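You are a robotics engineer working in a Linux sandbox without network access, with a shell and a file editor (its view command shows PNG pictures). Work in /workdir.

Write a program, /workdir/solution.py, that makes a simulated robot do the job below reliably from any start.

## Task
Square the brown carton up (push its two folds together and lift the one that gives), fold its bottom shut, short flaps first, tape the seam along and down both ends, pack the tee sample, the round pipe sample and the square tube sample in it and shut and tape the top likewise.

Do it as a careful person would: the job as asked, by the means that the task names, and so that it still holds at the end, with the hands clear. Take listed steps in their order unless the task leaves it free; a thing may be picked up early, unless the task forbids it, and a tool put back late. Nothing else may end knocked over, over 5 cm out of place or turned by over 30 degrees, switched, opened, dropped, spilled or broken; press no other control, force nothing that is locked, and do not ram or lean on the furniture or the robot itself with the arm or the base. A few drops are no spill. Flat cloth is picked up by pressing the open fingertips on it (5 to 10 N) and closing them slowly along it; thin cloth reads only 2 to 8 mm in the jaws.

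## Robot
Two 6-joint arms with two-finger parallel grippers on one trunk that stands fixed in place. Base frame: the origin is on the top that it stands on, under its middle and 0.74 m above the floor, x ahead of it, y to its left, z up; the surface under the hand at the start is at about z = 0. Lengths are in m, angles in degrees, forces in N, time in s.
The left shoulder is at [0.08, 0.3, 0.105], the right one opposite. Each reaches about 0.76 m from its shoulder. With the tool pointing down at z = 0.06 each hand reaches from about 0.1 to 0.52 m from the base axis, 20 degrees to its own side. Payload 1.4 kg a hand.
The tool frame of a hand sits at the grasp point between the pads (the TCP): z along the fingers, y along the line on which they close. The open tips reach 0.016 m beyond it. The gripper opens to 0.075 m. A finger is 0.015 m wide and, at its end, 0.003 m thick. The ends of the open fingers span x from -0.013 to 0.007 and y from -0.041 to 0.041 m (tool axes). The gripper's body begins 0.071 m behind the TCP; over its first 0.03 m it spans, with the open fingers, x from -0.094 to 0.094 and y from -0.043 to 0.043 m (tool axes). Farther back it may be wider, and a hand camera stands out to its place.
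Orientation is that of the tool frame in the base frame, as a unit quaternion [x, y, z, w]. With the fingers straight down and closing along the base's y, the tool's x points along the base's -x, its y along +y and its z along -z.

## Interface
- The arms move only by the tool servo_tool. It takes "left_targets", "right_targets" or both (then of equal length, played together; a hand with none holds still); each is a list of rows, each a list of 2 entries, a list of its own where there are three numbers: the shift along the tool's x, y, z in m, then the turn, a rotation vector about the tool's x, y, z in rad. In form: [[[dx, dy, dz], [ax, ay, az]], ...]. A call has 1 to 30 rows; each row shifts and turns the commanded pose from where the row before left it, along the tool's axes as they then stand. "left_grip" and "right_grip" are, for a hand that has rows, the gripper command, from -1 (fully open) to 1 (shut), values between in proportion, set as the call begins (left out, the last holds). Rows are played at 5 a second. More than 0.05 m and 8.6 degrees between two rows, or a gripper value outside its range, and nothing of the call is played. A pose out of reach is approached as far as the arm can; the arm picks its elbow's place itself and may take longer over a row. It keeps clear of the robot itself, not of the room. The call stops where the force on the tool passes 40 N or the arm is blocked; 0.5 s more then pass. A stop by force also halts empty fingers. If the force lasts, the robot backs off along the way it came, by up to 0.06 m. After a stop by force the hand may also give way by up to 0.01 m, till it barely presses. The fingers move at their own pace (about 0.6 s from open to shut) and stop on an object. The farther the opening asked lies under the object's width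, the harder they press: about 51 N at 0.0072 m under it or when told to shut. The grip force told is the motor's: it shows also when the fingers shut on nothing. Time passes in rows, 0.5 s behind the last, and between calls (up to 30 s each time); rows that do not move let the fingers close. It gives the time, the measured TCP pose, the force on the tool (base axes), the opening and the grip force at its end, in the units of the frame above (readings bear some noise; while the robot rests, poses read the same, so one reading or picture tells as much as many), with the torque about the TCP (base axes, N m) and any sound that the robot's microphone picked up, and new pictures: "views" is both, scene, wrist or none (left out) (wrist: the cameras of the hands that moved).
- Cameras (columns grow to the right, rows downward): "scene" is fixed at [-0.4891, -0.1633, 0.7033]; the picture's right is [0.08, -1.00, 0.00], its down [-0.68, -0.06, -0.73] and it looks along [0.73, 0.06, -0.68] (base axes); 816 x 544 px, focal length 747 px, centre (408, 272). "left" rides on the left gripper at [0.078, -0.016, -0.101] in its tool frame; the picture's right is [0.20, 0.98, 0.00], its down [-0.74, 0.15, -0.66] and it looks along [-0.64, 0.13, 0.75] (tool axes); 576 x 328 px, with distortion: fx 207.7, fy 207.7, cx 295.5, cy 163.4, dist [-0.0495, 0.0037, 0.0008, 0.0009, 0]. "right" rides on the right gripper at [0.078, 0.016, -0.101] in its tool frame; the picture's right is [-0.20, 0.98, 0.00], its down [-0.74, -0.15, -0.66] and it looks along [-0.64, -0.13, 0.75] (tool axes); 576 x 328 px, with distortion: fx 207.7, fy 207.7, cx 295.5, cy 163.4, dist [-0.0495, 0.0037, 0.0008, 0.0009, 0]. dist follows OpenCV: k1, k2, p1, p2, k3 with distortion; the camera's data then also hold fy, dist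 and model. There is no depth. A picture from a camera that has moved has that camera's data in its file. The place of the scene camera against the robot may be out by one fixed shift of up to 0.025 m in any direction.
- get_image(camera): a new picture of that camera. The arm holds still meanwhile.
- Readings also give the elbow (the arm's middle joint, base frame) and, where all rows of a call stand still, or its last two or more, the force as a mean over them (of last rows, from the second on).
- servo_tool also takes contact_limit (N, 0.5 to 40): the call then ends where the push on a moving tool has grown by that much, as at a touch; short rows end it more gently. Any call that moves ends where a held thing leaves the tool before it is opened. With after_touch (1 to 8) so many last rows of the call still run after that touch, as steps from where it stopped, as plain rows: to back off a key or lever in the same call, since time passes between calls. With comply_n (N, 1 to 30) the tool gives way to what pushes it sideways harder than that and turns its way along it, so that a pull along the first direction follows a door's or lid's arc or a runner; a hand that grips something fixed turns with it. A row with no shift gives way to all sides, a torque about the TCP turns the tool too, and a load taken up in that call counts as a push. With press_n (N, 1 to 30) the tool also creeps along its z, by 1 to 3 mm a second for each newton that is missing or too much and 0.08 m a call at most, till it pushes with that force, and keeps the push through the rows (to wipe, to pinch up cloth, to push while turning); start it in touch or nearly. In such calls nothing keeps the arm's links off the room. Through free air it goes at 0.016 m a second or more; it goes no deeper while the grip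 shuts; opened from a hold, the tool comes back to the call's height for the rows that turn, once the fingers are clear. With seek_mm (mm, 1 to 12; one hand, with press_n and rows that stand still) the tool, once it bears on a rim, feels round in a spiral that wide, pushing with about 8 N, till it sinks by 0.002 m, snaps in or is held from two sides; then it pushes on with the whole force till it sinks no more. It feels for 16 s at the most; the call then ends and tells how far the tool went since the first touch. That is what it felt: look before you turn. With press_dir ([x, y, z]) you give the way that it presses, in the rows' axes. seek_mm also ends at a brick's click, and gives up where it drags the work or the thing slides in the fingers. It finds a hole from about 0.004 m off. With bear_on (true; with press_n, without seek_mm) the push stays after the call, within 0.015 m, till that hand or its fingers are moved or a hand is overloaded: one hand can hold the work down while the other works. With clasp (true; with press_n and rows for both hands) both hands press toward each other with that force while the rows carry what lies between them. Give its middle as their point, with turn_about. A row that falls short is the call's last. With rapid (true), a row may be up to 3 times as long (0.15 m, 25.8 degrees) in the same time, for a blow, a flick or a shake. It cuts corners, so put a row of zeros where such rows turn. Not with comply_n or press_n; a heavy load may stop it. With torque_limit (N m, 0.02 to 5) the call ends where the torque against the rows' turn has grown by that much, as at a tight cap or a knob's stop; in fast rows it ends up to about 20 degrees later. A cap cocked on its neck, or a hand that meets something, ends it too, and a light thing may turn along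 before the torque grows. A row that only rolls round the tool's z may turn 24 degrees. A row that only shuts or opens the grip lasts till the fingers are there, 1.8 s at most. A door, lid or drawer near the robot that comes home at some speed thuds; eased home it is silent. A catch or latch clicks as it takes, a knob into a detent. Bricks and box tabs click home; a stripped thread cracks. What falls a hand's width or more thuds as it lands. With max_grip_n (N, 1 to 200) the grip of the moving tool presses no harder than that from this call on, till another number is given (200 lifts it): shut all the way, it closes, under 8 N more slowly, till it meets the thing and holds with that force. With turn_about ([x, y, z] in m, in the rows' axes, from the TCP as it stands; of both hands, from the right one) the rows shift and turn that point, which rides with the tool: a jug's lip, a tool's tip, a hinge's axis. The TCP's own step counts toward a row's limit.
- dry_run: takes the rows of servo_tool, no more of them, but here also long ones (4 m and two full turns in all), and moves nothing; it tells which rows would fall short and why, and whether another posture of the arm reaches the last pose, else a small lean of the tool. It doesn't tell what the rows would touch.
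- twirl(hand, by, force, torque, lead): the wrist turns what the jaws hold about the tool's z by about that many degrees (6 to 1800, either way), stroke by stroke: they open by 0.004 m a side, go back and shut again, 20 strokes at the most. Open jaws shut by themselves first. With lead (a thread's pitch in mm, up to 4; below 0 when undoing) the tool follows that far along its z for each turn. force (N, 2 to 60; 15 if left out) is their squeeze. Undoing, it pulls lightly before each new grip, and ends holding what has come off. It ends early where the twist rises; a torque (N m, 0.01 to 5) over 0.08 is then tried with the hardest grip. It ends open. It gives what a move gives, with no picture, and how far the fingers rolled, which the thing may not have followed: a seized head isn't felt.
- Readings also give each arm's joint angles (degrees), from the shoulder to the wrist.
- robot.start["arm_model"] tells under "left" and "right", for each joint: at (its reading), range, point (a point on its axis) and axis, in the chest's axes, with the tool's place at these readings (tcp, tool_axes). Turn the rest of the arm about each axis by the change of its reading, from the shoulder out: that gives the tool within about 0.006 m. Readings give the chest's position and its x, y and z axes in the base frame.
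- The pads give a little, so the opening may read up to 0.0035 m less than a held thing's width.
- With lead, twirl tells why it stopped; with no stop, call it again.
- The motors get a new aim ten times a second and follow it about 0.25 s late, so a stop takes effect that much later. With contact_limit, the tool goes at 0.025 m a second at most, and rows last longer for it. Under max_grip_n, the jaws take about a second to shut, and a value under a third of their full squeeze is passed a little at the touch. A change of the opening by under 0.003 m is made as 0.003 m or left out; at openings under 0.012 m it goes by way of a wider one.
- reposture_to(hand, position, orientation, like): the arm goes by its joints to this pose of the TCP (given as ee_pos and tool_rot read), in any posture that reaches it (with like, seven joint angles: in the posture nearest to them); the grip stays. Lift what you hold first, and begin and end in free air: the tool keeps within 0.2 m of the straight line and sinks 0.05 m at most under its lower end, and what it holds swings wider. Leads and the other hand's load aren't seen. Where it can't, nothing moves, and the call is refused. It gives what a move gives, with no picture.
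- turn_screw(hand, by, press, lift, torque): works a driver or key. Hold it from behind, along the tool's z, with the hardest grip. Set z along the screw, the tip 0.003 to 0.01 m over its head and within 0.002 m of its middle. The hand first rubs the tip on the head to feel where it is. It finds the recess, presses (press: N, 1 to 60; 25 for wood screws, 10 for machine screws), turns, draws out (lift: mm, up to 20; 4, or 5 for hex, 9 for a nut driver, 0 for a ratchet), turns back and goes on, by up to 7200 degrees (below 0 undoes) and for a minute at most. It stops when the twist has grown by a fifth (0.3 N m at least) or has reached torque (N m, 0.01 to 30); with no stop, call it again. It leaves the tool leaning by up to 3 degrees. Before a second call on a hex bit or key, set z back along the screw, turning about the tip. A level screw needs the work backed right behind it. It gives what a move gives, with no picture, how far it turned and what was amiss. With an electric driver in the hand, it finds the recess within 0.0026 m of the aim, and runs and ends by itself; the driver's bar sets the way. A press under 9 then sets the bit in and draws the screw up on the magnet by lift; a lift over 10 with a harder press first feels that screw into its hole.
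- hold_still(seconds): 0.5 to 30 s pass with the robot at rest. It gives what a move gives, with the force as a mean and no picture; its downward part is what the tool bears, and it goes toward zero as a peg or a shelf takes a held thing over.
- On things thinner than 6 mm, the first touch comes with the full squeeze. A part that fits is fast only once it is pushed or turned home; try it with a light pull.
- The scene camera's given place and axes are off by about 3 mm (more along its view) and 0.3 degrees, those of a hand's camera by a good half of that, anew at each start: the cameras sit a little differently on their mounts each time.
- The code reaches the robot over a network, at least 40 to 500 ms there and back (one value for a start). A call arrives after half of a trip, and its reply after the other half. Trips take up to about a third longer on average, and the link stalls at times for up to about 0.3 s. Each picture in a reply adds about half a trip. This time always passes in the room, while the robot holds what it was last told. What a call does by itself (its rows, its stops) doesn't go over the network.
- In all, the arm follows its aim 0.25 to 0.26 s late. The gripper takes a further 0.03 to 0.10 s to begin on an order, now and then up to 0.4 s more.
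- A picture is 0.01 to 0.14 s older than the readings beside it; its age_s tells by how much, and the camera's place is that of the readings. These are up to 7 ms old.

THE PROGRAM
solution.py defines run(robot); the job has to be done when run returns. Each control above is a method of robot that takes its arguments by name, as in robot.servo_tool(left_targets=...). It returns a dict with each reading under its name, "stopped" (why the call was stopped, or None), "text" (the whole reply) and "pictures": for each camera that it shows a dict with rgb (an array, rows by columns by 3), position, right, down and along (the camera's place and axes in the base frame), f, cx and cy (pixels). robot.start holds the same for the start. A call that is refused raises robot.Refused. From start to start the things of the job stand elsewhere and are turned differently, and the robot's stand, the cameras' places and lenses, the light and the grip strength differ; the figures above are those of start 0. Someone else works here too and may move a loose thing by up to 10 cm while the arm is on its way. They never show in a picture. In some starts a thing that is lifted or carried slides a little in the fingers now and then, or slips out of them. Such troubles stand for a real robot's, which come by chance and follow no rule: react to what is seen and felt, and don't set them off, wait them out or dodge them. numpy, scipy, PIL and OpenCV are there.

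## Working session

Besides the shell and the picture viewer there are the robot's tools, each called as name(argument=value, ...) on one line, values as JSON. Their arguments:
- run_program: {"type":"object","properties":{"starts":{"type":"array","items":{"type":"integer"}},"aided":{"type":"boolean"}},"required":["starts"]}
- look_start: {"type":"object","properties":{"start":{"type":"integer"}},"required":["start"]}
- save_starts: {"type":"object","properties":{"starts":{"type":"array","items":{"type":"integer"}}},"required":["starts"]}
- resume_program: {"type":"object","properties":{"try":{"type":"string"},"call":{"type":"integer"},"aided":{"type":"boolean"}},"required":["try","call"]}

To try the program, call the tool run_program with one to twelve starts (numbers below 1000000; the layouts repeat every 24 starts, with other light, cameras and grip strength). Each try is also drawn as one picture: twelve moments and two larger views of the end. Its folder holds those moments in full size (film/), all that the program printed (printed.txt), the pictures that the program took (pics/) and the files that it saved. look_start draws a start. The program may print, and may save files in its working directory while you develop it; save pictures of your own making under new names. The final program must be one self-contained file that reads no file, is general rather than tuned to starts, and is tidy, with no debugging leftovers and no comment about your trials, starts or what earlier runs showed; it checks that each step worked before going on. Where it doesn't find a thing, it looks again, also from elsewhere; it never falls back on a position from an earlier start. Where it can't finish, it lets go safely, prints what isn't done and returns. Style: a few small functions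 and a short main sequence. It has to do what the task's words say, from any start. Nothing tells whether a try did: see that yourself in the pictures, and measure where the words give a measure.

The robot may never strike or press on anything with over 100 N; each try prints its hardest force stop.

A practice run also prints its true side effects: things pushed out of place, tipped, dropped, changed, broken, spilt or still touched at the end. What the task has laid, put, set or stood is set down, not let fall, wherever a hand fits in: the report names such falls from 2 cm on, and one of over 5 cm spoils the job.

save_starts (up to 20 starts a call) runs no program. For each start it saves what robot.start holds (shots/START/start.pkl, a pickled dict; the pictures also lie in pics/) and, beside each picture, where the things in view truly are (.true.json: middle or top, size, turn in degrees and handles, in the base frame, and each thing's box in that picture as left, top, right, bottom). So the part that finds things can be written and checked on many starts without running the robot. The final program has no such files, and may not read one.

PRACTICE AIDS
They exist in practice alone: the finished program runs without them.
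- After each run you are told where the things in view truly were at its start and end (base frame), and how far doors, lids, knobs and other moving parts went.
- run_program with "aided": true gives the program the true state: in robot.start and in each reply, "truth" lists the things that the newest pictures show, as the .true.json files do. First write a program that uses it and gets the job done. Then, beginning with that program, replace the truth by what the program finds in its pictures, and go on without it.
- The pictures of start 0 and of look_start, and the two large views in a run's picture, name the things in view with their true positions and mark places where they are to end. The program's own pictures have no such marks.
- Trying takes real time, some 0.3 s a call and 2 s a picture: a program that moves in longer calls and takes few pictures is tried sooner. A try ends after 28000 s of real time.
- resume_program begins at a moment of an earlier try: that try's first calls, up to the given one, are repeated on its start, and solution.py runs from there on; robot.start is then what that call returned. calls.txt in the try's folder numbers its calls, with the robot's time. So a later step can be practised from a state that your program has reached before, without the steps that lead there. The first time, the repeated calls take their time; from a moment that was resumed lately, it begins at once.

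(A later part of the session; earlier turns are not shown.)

```bash
cd /workdir && cat src/c_bot.py
```

```text
# ---------------------------------------------------------------- moving

def jaws(gap):
    return 1 - gap / .0375


class Bot:
    """Moves the two soft arms, allowing for their friction, their misreadings and the forces that they are to exert."""

    def __init__(self, robot):
        self.robot, self.now = robot, robot.start
        BASE.update(BUILT)
        self.fix, self.tints, ties = 0 * DOUBT, {}, np.diag(DOUBT)
        for h in BASE:                                   # the misreadings cancel where the hands begin
            i = SLOT[h]
            ties[i + 6:i + 9, i:i + 6] = -jacobian(h, self.read_joints(h))[:3] * rad(DOUBT[i:i + 6])
        self.doubt = ties @ ties.T
        self.sent = {h: self.reading(h) for h in BASE}   # as commanded
        self.goal = {h: self.pose(h) for h in BASE}      # as meant
        self.side = {h: np.zeros(6) for h in BASE}       # which way each joint went last
        self.bias = {h: np.zeros(6) for h in BASE}
        self.push = {h: [] for h in BASE}                # (force, its point in the tool frame)
        self.load = {h: np.zeros((0, 4)) for h in BASE}  # balls that fill what the hand holds
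        self.solids = {}

    def call(self, control, **args):
        try:
            reply = getattr(self.robot, control)(**args)
        except self.robot.Refused as why:
            raise Trouble(f'refused: {why}')
        if control not in ('get_image', 'dry_run'):
            self.now = reply
        return reply

    def reading(self, h):
        return T(self.now[h + '_ee_pos'], Rotation.from_quat(self.now[h + '_tool_rot']).as_matrix())

    def offsets(self, h):
        return self.fix[SLOT[h]:][:6]

    def read_joints(self, h):
        return ik(h, shift(self.reading(h), BASE[h] - BUILT[h]))[0]

    def joints(self, h):
        return self.read_joints(h) + self.offsets(h)

    def pose(self, h):
        return fk(h, self.joints(h))

    def gap(self, h):
        return self.now[h + '_finger_gap']

    def view(self, name, picture):
        self.tints[name] = max(self.tints.get(name, (-1, 1)), white_balance(picture), key=lambda tint: tint[0])
        arm = (self.reading(name), self.read_joints(name)) if name in BASE else ()
        view = View(name, picture, self.tints[name][1], *arm)
        view.pose = view.camera(self.fix)
        balls = [[(*p, r + .006) for p in np.linspace(a, b, 16)] for a, b, r in stand().values()]
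        balls.append([(-.2, 0, .64, .09)])
        for h in BASE:
            P, r, _, _ = self.balls(h, self.joints(h))
            balls.append(np.c_[P, r + .012][np.r_[9:len(r) - 11, -9:0] if h == name else slice(None)])
        view.mask(np.vstack(balls), self.gap(name) if name in BASE else 0)
        return view

    def look(self, *cameras):
        return [self.view(c, self.call('get_image', camera=c)['pictures'][c]) for c in cameras or SLOT]

    def align(self, views):
        for view in views:
            view.pose = view.camera(self.fix)

    def correct(self, fix, doubt):
        """Takes over a better guess at the misreadings."""
        for h in BASE:
            q = ik(h, self.goal[h])[0] + fix[SLOT[h]:][:6] - self.offsets(h)
            BASE[h] = BUILT[h] + fix[SLOT[h] + 6:][:3]
            self.goal[h] = fk(h, q)
        self.fix, self.doubt = fix, doubt + np.diag(DOUBT ** 2) * .001

    def leads(self, h, path):
        """Joint angles along the path, and how far beyond them to aim against friction and for the hand's push."""
        joints, margin = ik(h, [self.goal[h]] + path)
        if margin[1:].min() < -2:
            raise Blocked(f'the {h} hand cannot reach there')
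        sides = [self.side[h]]
        for step in np.diff(joints, axis=0):
            sides.append(np.clip(sides[-1] + step / .2, -1, 1))
        self.side[h], q = sides[-1], joints[1:]
        return q, SLACK * sides[1:] + self.bias[h] + sum(lead(h, q, *push) for push in self.push[h])

    def rows(self, aims):
        """The arguments that take the hands through these poses."""
        return {h + '_targets': [[D[:3, 3].tolist(), rotvec(D[:3, :3]).tolist()]
                                 for D in inv([self.sent[h], *poses[:-1]]) @ poses] for h, poses in aims.items()}

    def aims(self, paths):
        """What to command for the paths, leading them by less where the robot would not allow it."""
        plan = {h: self.leads(h, path) for h, path in paths.items()}
        roomy = min(self.own_room(h, q + ahead).min() for h, (q, ahead) in plan.items()) > .015
        for share in (1, .85, .7, .5, .3):
            aims = {h: shift(fk(h, np.clip(q + ahead * share - self.offsets(h), LO[h], HI[h])), BUILT[h] - BASE[h])
                    for h, (q, ahead) in plan.items()}
            some = {h: poses[::-1 - len(poses) // 30][::-1] for h, poses in aims.items()}
            if roomy or 'short by' not in self.call('dry_run', **self.rows(some))['text']:
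                return aims
        raise Blocked('the arms would meet the robot')

    def play(self, paths, grips=()):
        """Plays a list of poses for one hand or both."""
        n = max(map(len, paths.values()))
        aims = self.aims({h: list(p) + [p[-1]] * (n - len(p)) for h, p in paths.items()})
        poses = {h: [self.sent[h]] for h in paths}
        for i in range(n):
            k = max(len(line(poses[h][-1], aims[h][i], .048, 8.3)) for h in paths)
            for h, done in poses.items():
                done += [lerp(done[-1], aims[h][i], (j + 1) / k) for j in range(k)]
        self.goal.update({h: path[-1] for h, path in paths.items()})
        for i in range(1, len(poses[h]), 30):
            part = {h: poses[h][i:i + 30] for h in paths}
            reply = self.call('servo_tool', **self.rows(part), **{h + '_grip': g for h, g in dict(grips).items()})
            self.sent.update({h: part[h][-1] for h in paths})
            if reply['stopped'] or 'approached as far' in reply['text']:
                for h in paths:
                    self.resume(h)
                raise Trouble(f"a move was stopped: {reply['stopped']}")

    def resume(self, h):
        """Starts afresh from where the hand is, after a call that ended early."""
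        self.relax(h)
        self.sent[h], self.goal[h] = self.reading(h), self.pose(h)
        self.call('reposture_to', hand=h, position=self.now[h + '_ee_pos'], orientation=self.now[h + '_tool_rot'])

    def move(self, h, goal, step=.03, wait=0, grip=None):
        self.play({h: line(self.goal[h], goal, step) + [goal] * wait}, {} if grip is None else {h: grip})

    def moves(self, goals, step=.03):
        self.play({h: line(self.goal[h], goal, step) for h, goal in goals.items()})

    def nudge(self, h, d, step=.03):
        self.move(h, shift(self.goal[h], d), step)

    def hold(self, rows=3):
        """Both hands stay, with whatever push they have been given."""
        self.play({h: [self.goal[h]] * rows for h in BASE})

    def grip(self, h, value):
        self.move(h, self.goal[h], wait=3, grip=value)

    def press(self, h, force, at=END):
        self.push[h] = [(force, at)]
        self.move(h, self.goal[h], wait=2)

    def lag(self, h):
        return ik(h, self.goal[h])[0] - self.joints(h)

    def settle(self, *hands):
        """Takes out what is left between the goals and the readings."""
        for _ in range(3):
            hands = [h for h in hands if (V(*dist(self.pose(h), self.goal[h])) > (.0012, 1)).any()]
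            for h in hands:
                off = abs(self.lag(h)) > .12
                self.side[h][off] = np.sign(self.lag(h)[off])
                self.bias[h][off] += .8 * self.lag(h)[off]
            if hands:
                self.play({h: [self.goal[h]] for h in hands})

    def follow(self, paths, within=.005, tries=4):
        """Plays the paths against some load, and pushes on till these hands have got to their ends."""
        rest = {h: [self.goal[h]] for h in BASE if self.push[h]}
        for _ in range(tries):
            self.play({**rest, **paths})
            for h in paths:
                self.bias[h] = np.clip(self.bias[h] + .7 * self.lag(h), -BIAS, BIAS)
            if all(dist(self.pose(h), self.goal[h])[0] < within for h in paths):
                return True
            paths = {h: [self.goal[h]] for h in paths}
        return False

    def relax(self, *hands):
        for h in hands:
            self.push[h], self.bias[h] = [], np.zeros(6)

    def touch(self, h, goal, early=.008, far=.02):
        """Creeps to the goal and on until something holds the hand back; gives the pose there."""
        way = unit(goal[:3, 3] - self.goal[h][:3, 3])
        self.move(h, shift(goal, -way * early), .008)
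        least = np.inf
        for _ in range(int((early + far) / .004) + 1):
            lag = (self.goal[h] - self.pose(h))[:3, 3] @ way
            least = min(least, lag)
            if lag - least > .005:
                break
            self.nudge(h, way * .004, .002)
        return self.pose(h)

    def balls(self, h, q, gap=None):
        return arm_balls(h, q, np.vstack([hand_balls(h, self.gap(h) if gap is None else gap), self.load[h]]))

    def obstacles(self, skip=()):
        return [part for name, parts in self.solids.items() if name not in skip for part in parts]

    def apart(self, h, q, others, gap=None):
        """How far the arm stays from the other one at any of these poses of its hand."""
        P, r, _, _ = self.balls(h, q, gap)
        Q, t, _, _ = self.balls(OTHER[h], ik(OTHER[h], others)[0], gap)
        return (norm(P[..., None, None, :] - Q, axis=-1) - r[:, None, None] - t).min((-1, -2, -3)) - .015

    def own_room(self, h, q, gap=None, alone=False):
        """How far the arm stays from the robot itself at one or many sets of joint angles."""
        P, r, s, e = self.balls(h, q, gap)
        fixed = off_stand(P, r)
        own = np.minimum(fixed.pop(h), to_segment(P, s, e) - .039 - r)[..., :-11]
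        gaps = [g.min(-1) for g in fixed.values()] + [own.min(-1) - .005]
        return np.min(gaps if alone else gaps + [self.apart(h, q, [self.goal[OTHER[h]]], gap)], 0)

    def room(self, h, q, skip=(), gap=None, more=(), tips=0):
        """How much room the arm has all round; tips is added to that of the fingertips and under what they hold."""
        P, r, _, _ = self.balls(h, q, gap)
        r[:2] -= tips
        things = outside(P, r, self.obstacles(skip) + list(more))
        r[9:-11] -= 2 * tips
        return np.min([self.own_room(h, q, gap, 'arm' in skip), things, (P[..., 2] - r).min(-1) + .008], 0)

    def fit(self, h, poses, skip=(), gap=0, more=(), force=None):
        """How well the arm fits at all of these tool poses, also while it exerts the force: above 0 where it does."""
        q, margin = ik(h, np.stack(np.broadcast_arrays(*poses), -3))
        gaps = [(margin - 3) / 400, self.room(h, q, skip, gap, more, .03)]
        if force is not None:
            q = q + lead(h, q, force[..., None, :])
            gaps += [self.own_room(h, q, gap, True) + .01, (np.minimum(q - LO[h], HI[h] - q).min(-1) + 3) / 400]
        return np.min(gaps, 0).min(-1)

    def route(self, h, a, z, gap):
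        """Joint angles to pass on a free way from a to z."""
        ends = [(self.room(h, q, gap=gap), fk(h, q)[:3, 3]) for q in (a, z)]

        def free(u, v, need):
            q = np.linspace(u, v, 30)
            M, _, _, _, c = chain(h, q)
            for room, p in ends:
                need = np.minimum(need, room - .003 + .2 * norm(M[..., :3, 3] - p, axis=-1))
            outward = ((c - BASE[h]) * rz(q[..., 0])[..., 0]).sum(-1)
            return ((self.room(h, q, gap=gap) > need) & (outward > .045) & (q[..., 2] > 20)).all(0)

        if free(a, z, .03):
            return [z]
        rng, weight = np.random.default_rng(0), V(1.5, 1.5, 1, .6, .5, .4)
        for need, spread in ((.035, .8), (.03, 1.3), (.022, 1), (.015, 1.5), (.008, 1), (.002, .6)):
            via = a + (z - a) * rng.choice([0, .3, .5, .7, 1], (1500, 1))
            via += (rng.normal(size=via.shape) * 22 + V(0, -12, -6, 0, 0, 0)) * spread * rng.uniform(.2, 1, (1500, 1))
            via = np.clip(via, LO[h] + 8, HI[h] - 8)
            via = via[self.room(h, via, gap=gap) > need][:250]
            first, last = via[free(via * 0 + a, via, need)], via[free(via, via * 0 + z, need)]
            u, v = np.repeat(first, len(last), 0), np.tile(last, (len(first), 1))
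            cost = sum(norm(d * weight, axis=-1) for d in (u - a, v - u, z - v))
            for batch in np.array_split(np.argsort(cost)[:600], 6) if len(cost) > 5 else ():
                good = batch[free(u[batch], v[batch], need)]
                if len(good):
                    return [u[good[0]], v[good[0]], z]
        raise Blocked(f'no free way for the {h} hand')

    def travel(self, h, goal, gap=None):
        """Goes to the goal by a way that keeps clear of everything known."""
        a, (z, margin) = ik(h, self.goal[h])[0], ik(h, goal)
        if margin < 0:
            raise Blocked(f'the {h} hand cannot reach there')
        way = [a] + self.route(h, a, z, gap)
        self.bias[h] *= 0
        path = [M for u, v in zip(way, way[1:]) for M in joint_line(h, u, v)] + [goal]
        if gap is None or abs(gap - self.gap(h)) < .003:
            return self.play({h: path})
        self.play({h: path[:3]})
        self.play({h: path[2:]}, {h: jaws(gap)})

    def peer(self, h, target, way, distance=.3, roll=0):
        """Brings the hand's camera to look at the target, about along the way."""
        k = .016 if h == R else -.016

        def pose(head, pitch, roll, d, aside):
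            A = pointing(head, pitch, roll)
            ray = (A @ rx(aside)) @ unit((-.45, -k * 8, .88))
            return T(target - ray * d[..., None] - A @ V(.078, k, -.101), A), ray

        def room(*x):
            M, ray = pose(*x)
            q = ik(h, M)[0]
            compact = np.minimum(q[:, 2] - 35, 150 - q[:, 2]) / 400
            return np.minimum(self.fit(h, [M], gap=None), compact).clip(max=.04) + .07 * (ray @ unit(way) - 1)

        head = deg(np.arctan2(*(target - BASE[h])[1::-1]))
        x = choose(room, (head, 60, roll, distance, 0), (120, 70, 120, .08, 32), .04)
        self.travel(h, pose(*x)[0], None if len(self.load[h]) else 0)
```

```bash
cd /workdir && cat src/b_see.py src/d_things.py
```

```text
# ---------------------------------------------------------------- seeing

BENCH, CARD, ORANGE, RED, GREEN, PLAIN = range(6)

# How far the readings may be off: for each arm its joints, its foot and its camera, then the scene camera's pose.
DOUBT = V(*[.6, .7, 1.1, 3, 2.2, 3, .002, .002, .005, .002, .002, .003] * 2, .013, .013, .013, .3, .3, .3)
SLOT = {L: 0, R: 12, 'scene': 24}


def white_balance(picture):
    """Gains that give the bench its usual blue, and how much of the bench the picture shows."""
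    r, g, b = np.log(cv2.GaussianBlur(np.float32(picture['rgb']), (0, 0), 1.5) + 6).reshape(-1, 3).T
    bench = (r - b < min(np.percentile(r - b, 6) + .15, -.1)) & (r - b > -.75)
    if bench.mean() < .02:
        return 0, np.ones(3)
    return bench.mean(), np.exp(V(-.2 - np.median((r - g)[bench]), 0, .17 - np.median((b - g)[bench])))


class View:
    """A picture, sorted into colours, with what of the robot stands in it."""

    def __init__(self, name, picture, tint, hand=None, joints=None):
        self.name, self.lens, self.hand, self.joints = name, picture, hand, joints
        axes = np.stack([picture[k] for k in ('right', 'down', 'along')], 1)
        self.read = self.pose = T(picture['position'], Rotation.from_matrix(axes).as_matrix())
        self.rgb = np.float32(picture['rgb'] * tint)
        r, g, b = np.log(cv2.GaussianBlur(self.rgb, (0, 0), .8) + 6).transpose(2, 0, 1)
        tests = (np.minimum(g - r, g - b) > .25, r - b < -.19, r - g > np.maximum(.35, 2.2 * (g - b)), r - b > .74,
                 r - b > .27)
        self.colour = np.select(tests, [GREEN, BENCH, RED, ORANGE, CARD], PLAIN).astype(np.uint8)
        self.robot, self.screens = np.full(r.shape, 9, np.float32), []

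    def camera(self, fix):
        """Where the camera truly is, if the readings are off by fix."""
        own = fix[SLOT[self.name]:]
        if self.name == 'scene':
            return shift(self.read, own[:3]) @ T(axes=rot(rad(own[3:6])))
        hand = shift(fk(self.name, self.joints + own[:6]), BUILT[self.name] + own[6:9] - BASE[self.name])
        return hand @ inv(self.hand) @ self.read @ T(own[9:12])

    def mask(self, balls, gap):
        """Notes how far off the robot is in each pixel; a hand's own fingers count as 0."""
        eye, A = self.pose[:3, 3], rad(np.arange(0, 360, 30))
        for *centre, radius in sorted(balls.tolist(), key=lambda ball: -norm(ball[:3] - eye)):
            if xf(inv(self.pose), centre)[2] > radius:
                ring = xf(T(centre, frame(centre - eye, self.pose[:3, 0])), V(np.cos(A), np.sin(A), 0) * radius)
                cv2.fillConvexPoly(self.robot, np.int32(self.pixels(ring)), norm(centre - eye) - radius / 2)
        for part in hand_hulls(gap) if self.name in BASE else ():
            corners = cv2.convexHull(np.int32(self.pixels(xf(self.hand, part), self.read)))
            cv2.polylines(cv2.fillConvexPoly(self.robot, corners, 0), [corners], True, 0, 9)

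    def pixels(self, P, pose=None):
        P, lens = xf(inv(self.pose if pose is None else pose), P), self.lens
        x, y = np.moveaxis(np.clip(P[..., :2] / np.maximum(P[..., 2:], 1e-4), -2.2, 2.2), -1, 0)
        k1, k2, p1, p2, k3 = lens.get('dist', np.zeros(5))
        s = x * x + y * y
        k = 1 + s * (k1 + s * (k2 + s * k3))
        x, y = x * k + 2 * p1 * x * y + p2 * (s + 2 * x * x), y * k + p1 * (s + 2 * y * y) + 2 * p2 * x * y
        return np.stack([lens['f'] * x + lens['cx'] - .5, lens.get('fy', lens['f']) * y + lens['cy'] - .5], -1)

    def at(self, image, uv, beyond=0):
        u, v = np.moveaxis(np.int32(np.round(uv)), -1, 0)
        within = (u >= 0) & (u < image.shape[1]) & (v >= 0) & (v < image.shape[0])
        return np.where(within, image[v * within, u * within], beyond)

    def hidden(self, P):
        """Which points lie outside the picture, behind the robot or behind one of the solids that screen them."""
        eye = self.pose[:3, 3]
        behind = [entry(*screen, eye, P - eye) < 1 for screen in self.screens]
        return np.any(behind + [self.at(self.robot, self.pixels(P)) < norm(P - eye, axis=-1)], 0)


def entry(normals, offsets, eye, rays):
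    """After what part of their length the rays enter a solid."""
    room, slope = offsets - normals @ eye, rays @ normals.T + 1e-12
    enter = np.where(slope < 0, room / slope, 0).max(-1)
    return np.where(enter < np.where(slope > 0, room / slope, np.inf).min(-1), enter, np.inf)


def hand_hulls(gap):
    g = gap / 2
    finger = np.array([(.007, g, .016), (-.003, g + .003, .016), (.007, g + .008, -.008), (.007, g, -.07),
                       (.007, g + .028, -.05), (-.06, g + .028, -.055), (-.06, g, -.055), (-.06, g + .028, -.08)])
    return finger, finger * (1, -1, 1), grid((-.09, -.005), (-.044, .044), (-.068, -.11))


class Shape:
    """A prism of one colour, with points along its edges."""

    def __init__(self, outline, z0, z1, colour, step):
        A, self.colour = np.array(outline, float), colour
        B = np.roll(A, -1, 0)
        out = (B - A)[:, ::-1] * (1, -1) / norm(B - A, axis=1)[:, None]
        self.normals = np.vstack([np.c_[out, np.zeros(len(A))], Z, -Z])
        self.offsets = np.r_[(out * A).sum(1), z1, -z0]
        edges = [(V(*a, z), V(*b, z)) for a, b in zip(A, B) for z in (z0, z1)] + [(V(*a, z0), V(*a, z1)) for a in A]
        marks = [(a + (b - a) * (i + .5) / n, unit(b - a))
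                 for a, b in edges for n in [round(norm(b - a) / step + .1)] for i in range(n)]
        self.points, self.ways = np.swapaxes(marks, 0, 1)


def block(lo, hi, colour, step=.012):
    return Shape([lo[:2], (hi[0], lo[1]), hi[:2], (lo[0], hi[1])], lo[2], hi[2], colour, step)


def drum(x, y, radius, z0, z1, colour, sides=24):
    A = rad(np.arange(sides) * 360 / sides)
    return Shape(np.c_[x + radius * np.cos(A), y + radius * np.sin(A)], z0, z1, colour, 7 * radius / sides)


def marks(shapes, poses):
    return np.concatenate([xf(M, s.points) for s, M in zip(shapes, np.moveaxis(poses, -3, 0))], -2)


def cast(shapes, poses, eye, P):
    """Colour of the first shape on the way from the eye through each point (-1: none), and how far off it is."""
    depth = np.array([entry(*solid(M, s.normals, s.offsets), eye, P - eye) for s, M in zip(shapes, poses)])
    first = depth.min(0)
    return np.where(first < np.inf, V(*[s.colour for s in shapes])[depth.argmin(0)], -1), first


def outline(view, shapes, poses):
    """The marks that lie on a visible border of colours: numbers, inner colours and outward ways in the picture."""
    P, eye = marks(shapes, poses), view.pose[:3, 3]
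    ways = np.concatenate([s.ways @ M[:3, :3].T for s, M in zip(shapes, poses)])
    mine = np.concatenate([[s.colour] * len(s.points) for s in shapes])
    side = np.cross(P - eye, ways)
    side *= (norm(P - eye, axis=1) / view.lens['f'] / (norm(side, axis=1) + 1e-9))[:, None]
    colour, depth = cast(shapes, poses, eye, P + V(-3, -.2, .2, 3)[:, None, None] * side)
    same, here = colour == mine, abs(depth - 1) < .008 / norm(P - eye, axis=1)
    sign = (same[0] & same[1] & here[1] & ~same[2] & ~same[3]) * 1 - (same[3] & same[2] & here[2] & ~same[1] & ~same[0])
    keep = np.flatnonzero(sign)
    keep = keep[~view.hidden(P[keep])]
    uv = view.pixels(P[keep])
    along = view.pixels(P[keep] + ways[keep] * 1e-3) - uv
    out = along[:, ::-1] * (1, -1) / (norm(along, axis=1)[:, None] + 1e-9)
    out *= np.sign(((view.pixels(P[keep] + side[keep] * sign[keep, None]) - uv) * out).sum(1))[:, None]
    return keep, mine[keep], uv, out


def borders(view, uv, out, mine, reach):
    """How far along the outward ways the colours end, and where they clearly do."""
    t = np.arange(-reach - 5, reach + 6)
    spots = uv[:, None] + t[:, None] * out[:, None]
    inside = (view.at(view.colour, spots, 99) == mine[:, None]) * 1.
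    inside[view.at(view.robot, spots) == 0] = .5
    step = sum(np.roll(inside, k, 1) - np.roll(inside, -k, 1) for k in (1, 2, 3, 4))[:, 5:-5]
    i = (step - abs(t[5:-5]) / reach).argmax(1)
    spots = np.float32(uv[:, None] + (t[5 + i, None] + np.arange(-3, 4))[..., None] * out[:, None])
    rgb = cv2.remap(view.rgb, spots, None, cv2.INTER_LINEAR)
    rgb = rgb - .7 * rgb.mean(-1, keepdims=True)
    drop = (rgb[:, 0] - rgb[:, -1])[:, None]
    share = np.clip(((rgb - rgb[:, -1:]) * drop).sum(-1) / ((drop * drop).sum(-1) + 1), 0, 1)
    return t[5 + i] + share.sum(1) - 3.2, step.max(1) >= 3


def refine(views, shapes, place, x, spread, slack=.02):
    """Fits the numbers x, known to within their spread (a covariance), to the outlines in the views.

    place(x) gives the poses of the shapes and of the cameras. Gives x, its spread and the share of outline met."""
    prior, start, x = inv(spread), x, x.copy()
    for stage in np.geomspace(slack, .0015, int(3 * np.log(slack / .0015))):
        poses, cameras = place(x)
        found = []
        for view, view.pose in zip(views, cameras):
            keep, mine, uv, out = outline(view, shapes, poses)
            if len(keep):
                reach = int(4 + stage * view.lens['f'] / norm(poses[0][:3, 3] - view.pose[:3, 3]))
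                off, clear = borders(view, uv, out, mine, reach)
                found.append((view, keep, out, (uv * out).sum(1) + off, clear, reach))
        if not found:
            return start, spread, 0

        def misses(x):
            poses, cameras = place(x)
            P = marks(shapes, poses)
            return np.concatenate([(view.pixels(P[keep], cameras[views.index(view)]) * out).sum(1) - seen
                                   for view, keep, out, seen, _, _ in found])

        clear = np.concatenate([f[4] for f in found])
        width = np.concatenate([np.full(len(f[1]), f[5] / 2 - .8) for f in found])
        miss, steps = misses(x), np.sqrt(np.diag(spread)) * 1e-3
        J = np.array([(misses(x + d) - miss) / d.max() for d in np.diag(steps)]).T
        change = np.zeros(len(x))
        for _ in range(6):
            weight = clear / (1 + ((miss + J @ change) / width) ** 2) ** 2 / 4
            known = J.T @ (J * weight[:, None]) + prior
            change = -np.linalg.solve(known, J.T @ (weight * miss) + prior @ (x - start))
        x += change
    return x, inv(known), (clear & (abs(miss + J @ change) < 2)).sum() / (len(miss) + 10)


def suit(views, probes, poses):
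    """How well the colours in the views suit a thing at each of the poses. A probe is points and a score per colour."""
    total = np.zeros(len(poses))
    for view in views:
        for points, scores in probes:
            P = xf(poses, points)
            uv = view.pixels(P)
            free = view.at(view.robot, uv) > norm(P - view.pose[:3, 3], axis=-1)
            total += (V(*scores)[view.at(view.colour, uv)] * free).mean(1)
    return total


# ---------------------------------------------------------------- the things

LONG, SHORT, FLAP, WALL = .11, .075, .075, .004     # half sides within the carton, a flap's length, the card
LYING, BOTTOM_UP, UPRIGHT = 0, .127, .053           # the height of the middle of the walls
SHUT = V(94, 90, 94, 90)
HINGE = V(.0465, .0505, .0465, .0505)               # from the middle of the walls to the hinge of each flap


class Thing:
    """Something on the bench at x (place, turn and what else may vary), with shapes, their poses and colour probes.

    A probe is a set of points with a score each for bench, card, orange, red, green and plain."""
    spread, parts = V(.02, .02, 8), T()[None]

    def __init__(self, *x):
        self.x = V(*x)

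    @property
    def pose(self):
        return flat(*self.x[:3])

    def poses(self, x):
        return np.broadcast_to(flat(*x) @ self.parts, (len(self.shapes), 4, 4))

    def solids(self, x):
        return [solid(M, s.normals, s.offsets) for s, M in zip(self.shapes, self.poses(x))]


class Leaflet(Thing):
    name, parts = 'leaflet', T([(0, -.0965, 0), (0, 0, 0)], rx(V(-26.8, 0)))
    shapes = [block((-.21, 0, 0), (.21, .001, .297), PLAIN, .02),
              block((-.21, -.096, 0), (.21, .096, .001), PLAIN, .02)]
    probes = [(xf(parts[0], grid(np.linspace(-.2, .2, 9), [0], np.linspace(.008, .285, 7))), (-2, .5, .5, 0, -1, .5)),
              (xf(parts[0], grid([-.15, -.05, .05, .15], [0], [.05, .07, .17, .19])), (-1, .8, .8, 0, -1, -.4)),
              (xf(parts[0], grid(np.linspace(-.2, .2, 9), [0], [.008])), (-1, -.5, -1, -1, -1, .4)),
              (grid(np.linspace(-.24, .24, 11), [-.112], [0]), (.7, .3, 0, 0, 0, -.7)),
              (grid([-.235, .235], [-.1, -.08], [0]), (.5, .2, 0, 0, 0, -.5))]

    def solids(self, x):
        return [solid(flat(*x), [X, -X, Z, (0, -.893, .451), (0, .977, .214), -Y], [.21, .21, .266, .087, .094, .097])]


class Gun(Thing):
    name = 'tape gun'
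    shapes = [drum(.038, .01, .053, .005, .053, ORANGE), drum(.038, .01, .037, .005, .055, RED),
              block((-.153, -.028, .015), (-.028, -.006, .043), RED, .008)]
    probes = [(grid(np.linspace(-.145, -.04, 8), [-.017], [.035]), (-.5, -.5, 0, 1, -.5, -.3)),
              (grid([.02, .056], [-.008, .028], [.055]), (-.3, -.3, 0, .6, -.3, -.2)),
              (rz(np.arange(0, 360, 45))[:, :, 0] * .045 + (.038, .01, .052), (-.4, 0, .6, 0, -.4, -.2))]

    balls = np.array([(.141, -.05, .029, .028), (.093, -.021, .029, .03), (.038, .01, .029, .058)]
                     + [(x, -.017, .029, .022) for x in (-.04, -.075, -.11, -.14)])
    width, opening, weight = .022, .06, 4.5

    def solids(self, x):
        return [box(flat(*x), (-.154, -.03, 0), (0, 0, .045)), box(flat(*x), (-.02, -.063, 0), (.154, .063, .058))]

    def grasp(self, along=0, head=0, pitch=90, roll=0):
        return T(V(-.062 + along, -.018, .023), pointing(175 + head, pitch, roll))


class Carton(Thing):
    """x goes on with the angle of its walls and those of its upper flaps. It lies as long as its height is 0."""
    name, height, lower = 'carton', LYING, np.zeros(4)
    spread = V(.02, .02, 8, 6, 2, 2, 2, 2)
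    shapes = ([block((0, -w, -h), (WALL, w, h), CARD) for w, h in zip((SHORT, LONG) * 2, HINGE)]
              + [block((-WALL / 2, WALL - w, 0), (WALL / 2, w - WALL, FLAP), CARD) for w in (SHORT, LONG) * 4])

    def but(self, pose=None, angle=None, upper=None, **others):
        """A guess at the carton after a change."""
        guess = copy(self)
        guess.x = np.r_[self.x[:3] if pose is None else (*pose[:2, 3], yaw_of(pose)),
                        self.x[3] if angle is None else angle, self.x[4:] if upper is None else upper]
        vars(guess).update(others)
        return guess

    def poses(self, x):
        """Poses of the walls (facing +x, +y, -x, -y), their upper flaps and their lower flaps."""
        side = rz(-x[3])[:, 0] * SHORT
        middle = T(Z * self.height) if self.height else T(ry(-x[3])[:, 0] * SHORT + Z * WALL, rx(-90))
        walls = flat(*x[:3]) @ middle @ T([X * LONG, -side, -X * LONG, side], rz(V(90 - x[3], 90, 270 - x[3], 270)))
        return np.concatenate([walls] + [walls @ T(axes=rx(a)) @ T(V(WALL / 2, 0, HINGE), ry(-bent))
                                         for a, bent in ((0, x[4:]), (180, self.lower))])

    @property
    def probes(self):
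        P = marks(self.shapes, self.poses(np.r_[0, 0, 0, self.x[3:]]))
        middle, half = (P.max(0) + P.min(0)) / 2, (P.max(0) - P.min(0)) / 2
        rim = grid(*[np.linspace(-1, 1, 7)] * 2, [0])
        return [(middle + (P[::len(P) // 70] - middle) * .9, (-1.5, 1, 1, 0, -.5, -.5)),
                (rim[abs(rim).max(1) == 1] * (half + .012) + middle * (1, 1, 0), (.3, -.3, 0, 0, 0, 0))]


class Sample(Thing):
    """A grey piece of metal; half is half its size, and width is what the jaws hold of it."""
    spread, weight = V(.015, .015, 15), 1

    @property
    def probes(self):
        ring = grid(*[np.linspace(-1, 1, 5)] * 2, [0])
        P = marks(self.shapes, self.poses(np.zeros(3)))
        return [(P[::3] * .8 + Z * .003, (-1, -1, -1, -1, -1, 1)),
                (ring[abs(ring).max(1) == 1] * (self.half + .007), (.5, 0, 0, 0, 0, -.5))]

    @property
    def balls(self):
        return V(V(-1, 0, 1) * (self.half[0] - self.half[1]), 0, self.half[2], self.half[1] + .004)

    def solids(self, x):
        return [box(flat(*x), self.half * (-1, -1, 0), self.half * (1, 1, 2))]

    def grasp(self, along=0, head=0, pitch=90, roll=0):
        return T(V(along, 0, self.half[2] + .007), pointing(head, pitch, roll))


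class Tee(Sample):
    name, half, width, opening = 'tee sample', V(.04, .024, .018), .005, .045
    shapes = [block((-.04, -.024, 0), (.04, .024, .005), PLAIN, .006),
              block((-.04, -.0025, 0), (.04, .0025, .036), PLAIN, .006)]


class Pipe(Sample):
    name, half, width, opening = 'round pipe sample', V(.024, .024, .019), .048, .075
    shapes = [drum(0, 0, .024, 0, .038, PLAIN)]


class Tube(Sample):
    name, half, width, opening = 'square tube sample', V(.045, .015, .015), .03, .065
    shapes = [block((-.045, -.015, 0), (.045, .015, .03), PLAIN, .006)]


class Held(Thing):
    """A thing in a hand that is at a known pose; x is by how much it has slipped and turned there."""
    spread = V(.004, .004, .004, 2.5, 6, 2.5)

    def __init__(self, hand, thing, hold):
        super().__init__(*np.zeros(6))
        self.hand, self.shapes, self.hold = hand, thing.shapes, hold

    def slipped(self, x):
        return T(x[:3], rot(rad(x[3:]))) @ self.hold

    def poses(self, x):
        return np.broadcast_to(self.hand @ self.slipped(x), (len(self.shapes), 4, 4))


def locate(b, thing, views, x, slack):
    """Fits the thing's numbers and the robot's misreadings together; gives the share of outline met first."""
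    n, strain = len(x), np.zeros(len(DOUBT))
    for h, pushes in b.push.items():
        strain[SLOT[h]:][:9] = sum(norm(force) for force, _ in pushes) / 15
    doubt = b.doubt + np.diag(DOUBT * strain) ** 2
    for view in views:
        view.screens = [] if isinstance(thing, (Carton, Leaflet)) else b.solids.get('carton', [])
    x, spread, share = refine(views, thing.shapes, lambda x: (thing.poses(x[:n]), [v.camera(x[n:]) for v in views]),
                              np.r_[x, b.fix], block_diag(np.diag(thing.spread ** 2), doubt), slack)
    return share, x[:n], x[n:], spread[n:, n:]


def seek(b, thing, views, span, slack):
    """The best fit for the thing within the span around where it was last."""
    fit = locate(b, thing, views, thing.x, slack)
    if fit[0] > .7:
        return fit
    b.align(views)
    span, step, probes = V(*span), np.minimum(V(*span) / 4, (.025, .025, 12)), thing.probes
    x = optimise(lambda *x: suit(views, probes, flat(*x)), thing.x[:3], span, step, int(np.prod(1 + 2 * span / step)))
    return max(fit, locate(b, thing, views, np.r_[x, thing.x[3:]], slack), key=lambda fit: fit[0])


def note(b, thing):
    b.solids[thing.name] = thing.solids(thing.x)


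def find(b, guesses, views, span=(.13, .13, 30), slack=.02, least=.3):
    """Gives that guess at a thing which the views bear out best, and notes where it is. None if they show none."""
    (share, x, fix, doubt), thing = max(((seek(b, g, views, span, slack), g) for g in guesses), key=lambda f: f[0][0])
    if share < least:
        return None
    thing.x, thing.share = x, share
    note(b, thing)
    if share > .7 and not any(b.push.values()):
        b.correct(fix, doubt)
    return thing
```

```bash
cd /workdir && cat src/e_survey.py src/f_handle.py
```

```text
# ---------------------------------------------------------------- getting to know the bench

CELLS = grid(np.arange(-.2, 1, .005), np.arange(-1, .6, .005), [0]).reshape(-1, 240, 3)


class Job(Bot):
    """The robot together with what it knows of the things."""

    def __init__(self, robot):
        super().__init__(robot)
        self.leaflet, self.gun = Leaflet(.45, -.05, -60), Gun(.35, -.4, 0)
        self.carton, self.samples = Carton(.2, -.1, -70, 2, 0, 0, 0, 0), {}
        self.first, self.held = self.joints(L), None     # held: a thing and its pose in the right hand
        self.bare = np.zeros(CELLS.shape[:2], bool)      # the cells that were seen as bare bench


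def glance(b, h, target, slant=.6, distance=.3, roll=0):
    """A picture of the target, from above and from the arm's own side."""
    b.peer(h, target, unit((target - BASE[h]) * (1, 1, 0)) * slant - Z, distance, roll)
    return b.look(h)


def chart(b, views):
    """Notes where the bench is bare, and takes its far edge behind the leaflet for a wall."""
    b.align(views)
    b.bare = np.any([(v.at(v.colour, v.pixels(CELLS)) == BENCH) & ~v.hidden(CELLS) for v in views], 0)
    broad = cv2.morphologyEx(np.uint8(b.bare), cv2.MORPH_OPEN, np.ones((9, 9))) > 0
    if broad.sum() > 400:
        normals = rz(b.leaflet.x[2] + np.arange(-25, 26))[:, :, 1]
        far = np.percentile(CELLS[broad] @ normals.T, 99.8, axis=0)
        i = np.argmin(far - normals @ b.leaflet.pose[:3, 3])
        P, r, _, _ = b.balls(L, b.first)
        hull = ConvexHull(CELLS[broad, :2]).equations
        b.bench = solid(T(), np.c_[hull[:, :2], 0 * hull[:, 2]], -hull[:, 2])
        b.solids['wall'] = [solid(T(), [-normals[i]], [-max(far[i] - .03, (P @ normals[i] + r).max() + .002)])]


def covered(view, things):
    """The pixels in which these things stand."""
    image = np.zeros(view.colour.shape, np.uint8)
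    for thing in things:
        for shape, M in zip(thing.shapes, thing.poses(thing.x)):
            corners = cv2.convexHull(np.int32(view.pixels(xf(M, shape.points))))
            cv2.polylines(cv2.fillConvexPoly(image, corners, 1), [corners], True, 1, 7)
    return image > 0


def small_things(b, views):
    """Places where something as large as a sample stands on the open bench and belongs to nothing known."""
    P = CELLS + Z * .018
    seen = np.array([~v.hidden(P) & ~v.at(covered(v, (b.leaflet, b.gun, b.carton)), v.pixels(P), True) for v in views])
    full = seen & [v.at(v.colour, v.pixels(P)) != BENCH for v in views]
    known = outside(CELLS[..., None, :] + Z * .002, .008, b.obstacles(['clutter', 'others', 'wall'])) < 0
    known |= np.min(list(off_stand(CELLS, .05).values()), 0) < 0
    ring = np.float32(abs(norm(grid(*[np.arange(-14, 15)] * 2), axis=1) - 12.5) < 2).reshape(29, 29)
    rough = cv2.filter2D(np.float32(~b.bare & ~known), -1, ring / ring.sum())
    score = cv2.blur(np.float32(full.sum(0) / (seen.sum(0) + .5) * ~known), (7, 7)) - 2 * rough
    score[known | (norm(CELLS - BASE[R], axis=-1) > .9) | (cv2.blur(np.float32(b.bare), (9, 9)) > .95)] = 0
    places = []
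    while score.max() > .3 and len(places) < 8:
        places.append(CELLS.reshape(-1, 3)[score.argmax()])
        score[norm(CELLS - places[-1], axis=-1) < .065] = 0
    return places


def identify(b, p, views):
    """Notes the thing at p as the sample that it looks like, if any."""
    kinds = [kind(*p[:2], 0) for kind in (Tee, Pipe, Tube)]
    for kind in kinds:
        kind.share, kind.x, _, _ = seek(b, kind, views, (.04, .04, 90), .006)
    sample = max(kinds, key=lambda kind: kind.share)
    if sample.share > max(.5, getattr(b.samples.get(sample.name), 'share', 0)):
        b.samples[sample.name] = sample
        note(b, sample)


def find_samples(b, views):
    """Looks closely at each small thing on the bench, till the three samples are known."""
    tried = []
    for spot in ((.6, -.25), (.45, -.55), (.65, -.45), (.35, -.15), (.25, -.6)):
        with suppress(Blocked):
            views = views + glance(b, R, V(*spot, 0), .5)
        chart(b, views)
        for p in small_things(b, views):
            if len(b.samples) < 3 and all(norm(p - q) > .03 for q in tried):
                tried.append(p)
                with suppress(Blocked):
                    identify(b, p, glance(b, R, p, .5, .22) + views[-1:])
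        if len(b.samples) == 3:
            break
    b.solids['others'] = [box(T(p), (-.03, -.03, 0), (.03, .03, .03)) for p in small_things(b, views)
                          if outside(p[None] + Z * .002, .05, b.obstacles(['clutter'])) > 0]


def survey(b):
    """Finds the things, and from their pictures learns how far the robot's readings are off."""
    views = [b.view(*item) for item in b.robot.start['pictures'].items()]
    find(b, [b.leaflet], views, (.3, .45, 90), .03)
    chart(b, views)
    b.solids.update(clutter=[solid(T(), [Z], [.06])], leaflet=Thing.solids(b.leaflet, b.leaflet.x))
    for h in BASE:
        b.travel(h, fk(h, np.r_[b.joints(h)[0], -22, 88, 75, 0, 0]))
    b.solids['clutter'] += [(N, d + .015) for N, d in b.leaflet.solids(b.leaflet.x)]
    views += glance(b, L, V(.2, 0, 0)) + glance(b, R, V(.3, -.25, 0), .2) + b.look('scene')
    find(b, [b.carton], views, (.3, .35, 90), .1)
    find(b, [b.leaflet], views, (.1, .1, 20), .03)
    middle = xf(b.carton.pose, X * .075)
    for slant, roll in ((.8, -70), (.5, 70)):
        views += glance(b, L, middle, slant, .3, roll) + glance(b, R, middle + X * .08, slant - .3, .3, roll)
    views += glance(b, R, V(.4, -.5, 0))
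    find(b, [b.carton], views[6:], (.3, .35, 90), .04)
    find(b, [b.gun], views, (.35, .4, 180))
    find(b, [b.leaflet], views[3:], (.1, .1, 20))
    find_samples(b, views)
    del b.solids['clutter']
    missing = {kind.name for kind in (Carton, Gun, Tee, Pipe, Tube)} - set(b.solids)
    if missing:
        raise Trouble('not found: ' + ', '.join(sorted(missing)))


# ---------------------------------------------------------------- handling things

REST = {L: V(-75, -35, 95, 60, 0, 0), R: V(-45, -35, 95, 60, 0, 0)}


def withdraw(b, h):
    b.travel(h, fk(h, REST[h]))


def bring(b, goals, gaps=()):
    """Takes the hands to their goals one after the other, the second first out of the way if need be."""
    for i, (h, goal) in enumerate(goals.items()):
        idle = not i and not b.push[OTHER[h]]
        gap = dict(gaps).get(h)
        if idle and b.room(h, ik(h, goal)[0], list(b.solids), tips=.03) < min(.015, b.fit(h, [goal], ['arm'], None)):
            withdraw(b, OTHER[h])
        try:
            b.travel(h, goal, gap)
        except Blocked:
            if not idle:
                raise
            withdraw(b, OTHER[h])
            b.travel(h, goal, gap)


def see(b, *guesses, least=.6):
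    """Finds a thing anew and gives the guess that fits. Where the cameras don't show it, they look from elsewhere."""
    thing, views = guesses[0], b.look()
    middle = xf(thing.pose, Z * (.1 if thing.name == 'carton' else .02))
    for h, slant, roll in ((R, .6, 0), (L, .7, 0), (R, 1, 70), (L, 1, -70), (R, .3, -70), (None, 0, 0)):
        found = find(b, guesses, views, least=least if h else .4)
        if found:
            return found
        if h and not b.push[h] and norm(middle - BASE[h]) < .85:
            with suppress(Blocked):
                views += glance(b, h, middle, slant, .3, roll) + b.look('scene')
    raise Trouble(f'the {thing.name} is not to be seen')


def approach(b, thing, plan, gaps):
    """Brings the hands to the poses of plan(), and does so anew if the thing has been moved meanwhile."""
    for _ in range(4):
        before = thing.pose
        bring(b, plan(), gaps)
        there = dict(b.goal)
        if not find(b, [thing], b.look(), least=.5):
            see(b, thing)
        moved = [dist(thing.pose, before)[0]] + [dist(b.goal[h], there[h])[0] for h in BASE]
        if max(moved) < .012 and dist(thing.pose, before)[1] < (6 if thing.name != Pipe.name else 360):
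            return
    raise Trouble(f'the {thing.name} does not stay put')


def movable(b):
    """The names of what can be got out of the way."""
    return 'carton', 'tape gun', 'arm', 'others', *b.samples


def clearance(b, P, skip=()):
    """How far the points of a thing stay from the robot's stand and from other things."""
    return np.min([g.min(-1) for g in off_stand(P, .012).values()] + [outside(P, 0, b.obstacles(skip))], 0)


def backed(M, by=.03):
    """The tool pose from which to go to M."""
    return shift(M, (Z - M[..., :3, 2]) * by)


def best_grasp(b, thing):
    """Place along the thing, head, pitch and roll for the right hand, as upright as its reach allows."""
    def room(*x):
        M = thing.pose @ thing.grasp(*x)
        return b.fit(R, [M, backed(M)], (thing.name, 'arm'), thing.opening)

    if thing is b.gun:
        return choose(room, (0, 0, 80, 0), (.008, 1, 15, 28), .006)
    if thing.name == Pipe.name:
        thing.x[2] = deg(np.arctan2(*(thing.pose[:3, 3] - BASE[R])[1::-1]))
    span = (thing.half[0] - .0239, 15 + 45 * (thing.name == Pipe.name), 45, 10)
    return max((choose(room, (0, head, 90, 0), span, .015) for head in (0, 180)), key=lambda x: room(*x))


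def pick(b, thing, grasp=None, width=None):
    """Takes the thing with the right hand; grasp is the tool's pose on it."""
    def plan():
        x[:] = best_grasp(b, thing)
        return {R: backed(thing.pose @ (thing.grasp(*x) if grasp is None else grasp))}

    x = np.zeros(4)
    approach(b, thing, plan, {R: thing.opening})
    above = plan()[R]
    if dist(above, b.goal[R])[1] > 20:
        bring(b, {R: above})
    M = backed(above, -.03)
    b.move(R, lerp(M, above, .6))
    b.settle(R)
    b.move(R, M, .01)
    b.settle(R)
    b.grip(R, 1)
    if abs(b.gap(R) + .001 - (width or thing.width)) > .004:
        raise Trouble(f'the {thing.name} was missed')
    b.held = thing, inv(thing.grasp(x[0], 180 * round(x[1] / 180), x[2])) if grasp is None else inv(M) @ thing.pose
    b.load[R] = np.c_[xf(b.held[1], thing.balls[:, :3]), thing.balls[:, 3]]
    b.push[R] = [weight(b)]
    del b.solids[thing.name]
    b.move(R, above, .012)


def weight(b):
    thing, hold = b.held
    return Z * thing.weight, xf(hold, thing.balls[:4, :3].mean(0) * .6)


def put(b, pose, over=.06, opening=None):
    """Sets what the right hand holds down at the pose."""
    thing, hold = b.held
    M = pose @ inv(hold)
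    bring(b, {R: shift(M, Z * over)})
    b.move(R, shift(M, Z * .02), .02)
    b.settle(R)
    b.move(R, shift(M, Z * .008), .006)
    b.relax(R)
    b.move(R, shift(b.touch(R, M), Z * -.001))
    release(b, opening or thing.opening)
    b.move(R, backed(b.goal[R], over / 2), .015)


def release(b, opening):
    thing, hold = b.held
    pose = b.pose(R) @ hold
    thing.x = V(*pose[:2, 3], yaw_of(pose))
    b.held, b.load[R] = None, np.zeros((0, 4))
    note(b, thing)
    b.grip(R, jaws(opening))


def free_spot(b, thing, hold, usual, span, zone):
    """A pose on the open bench and outside the zone, near the usual one, where the right hand can set the thing."""
    def room(x, y, yaw):
        pose = flat(x, y, yaw)
        P, r, M = xf(pose, thing.balls[:, :3]), thing.balls[:, 3], pose @ inv(hold)
        inland = (b.bench[1] - P[..., :4, :] @ b.bench[0].T).min((-1, -2)) - .04
        return np.min([inland, outside(P, r, b.obstacles([thing.name])) - .015,
                       outside(P, r, zone) + .02, b.fit(R, [M, backed(M)], (thing.name, 'arm'), .06)], 0)

    x = choose(room, usual, span, .015)
    print('spot', thing.name, I(x * MM), round(float(room(*x)), 3))
    return flat(*x)


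def set_aside(b, thing, zone):
    """Moves the thing out of the zone, if it lies there."""
    if outside(xf(thing.pose, thing.balls[:, :3]), thing.balls[:, 3], zone) < -.008:
        pick(b, thing)
        put(b, free_spot(b, thing, b.held[1], thing.x, (.35, .35, 45), zone))
        see(b, thing, least=.5)
```

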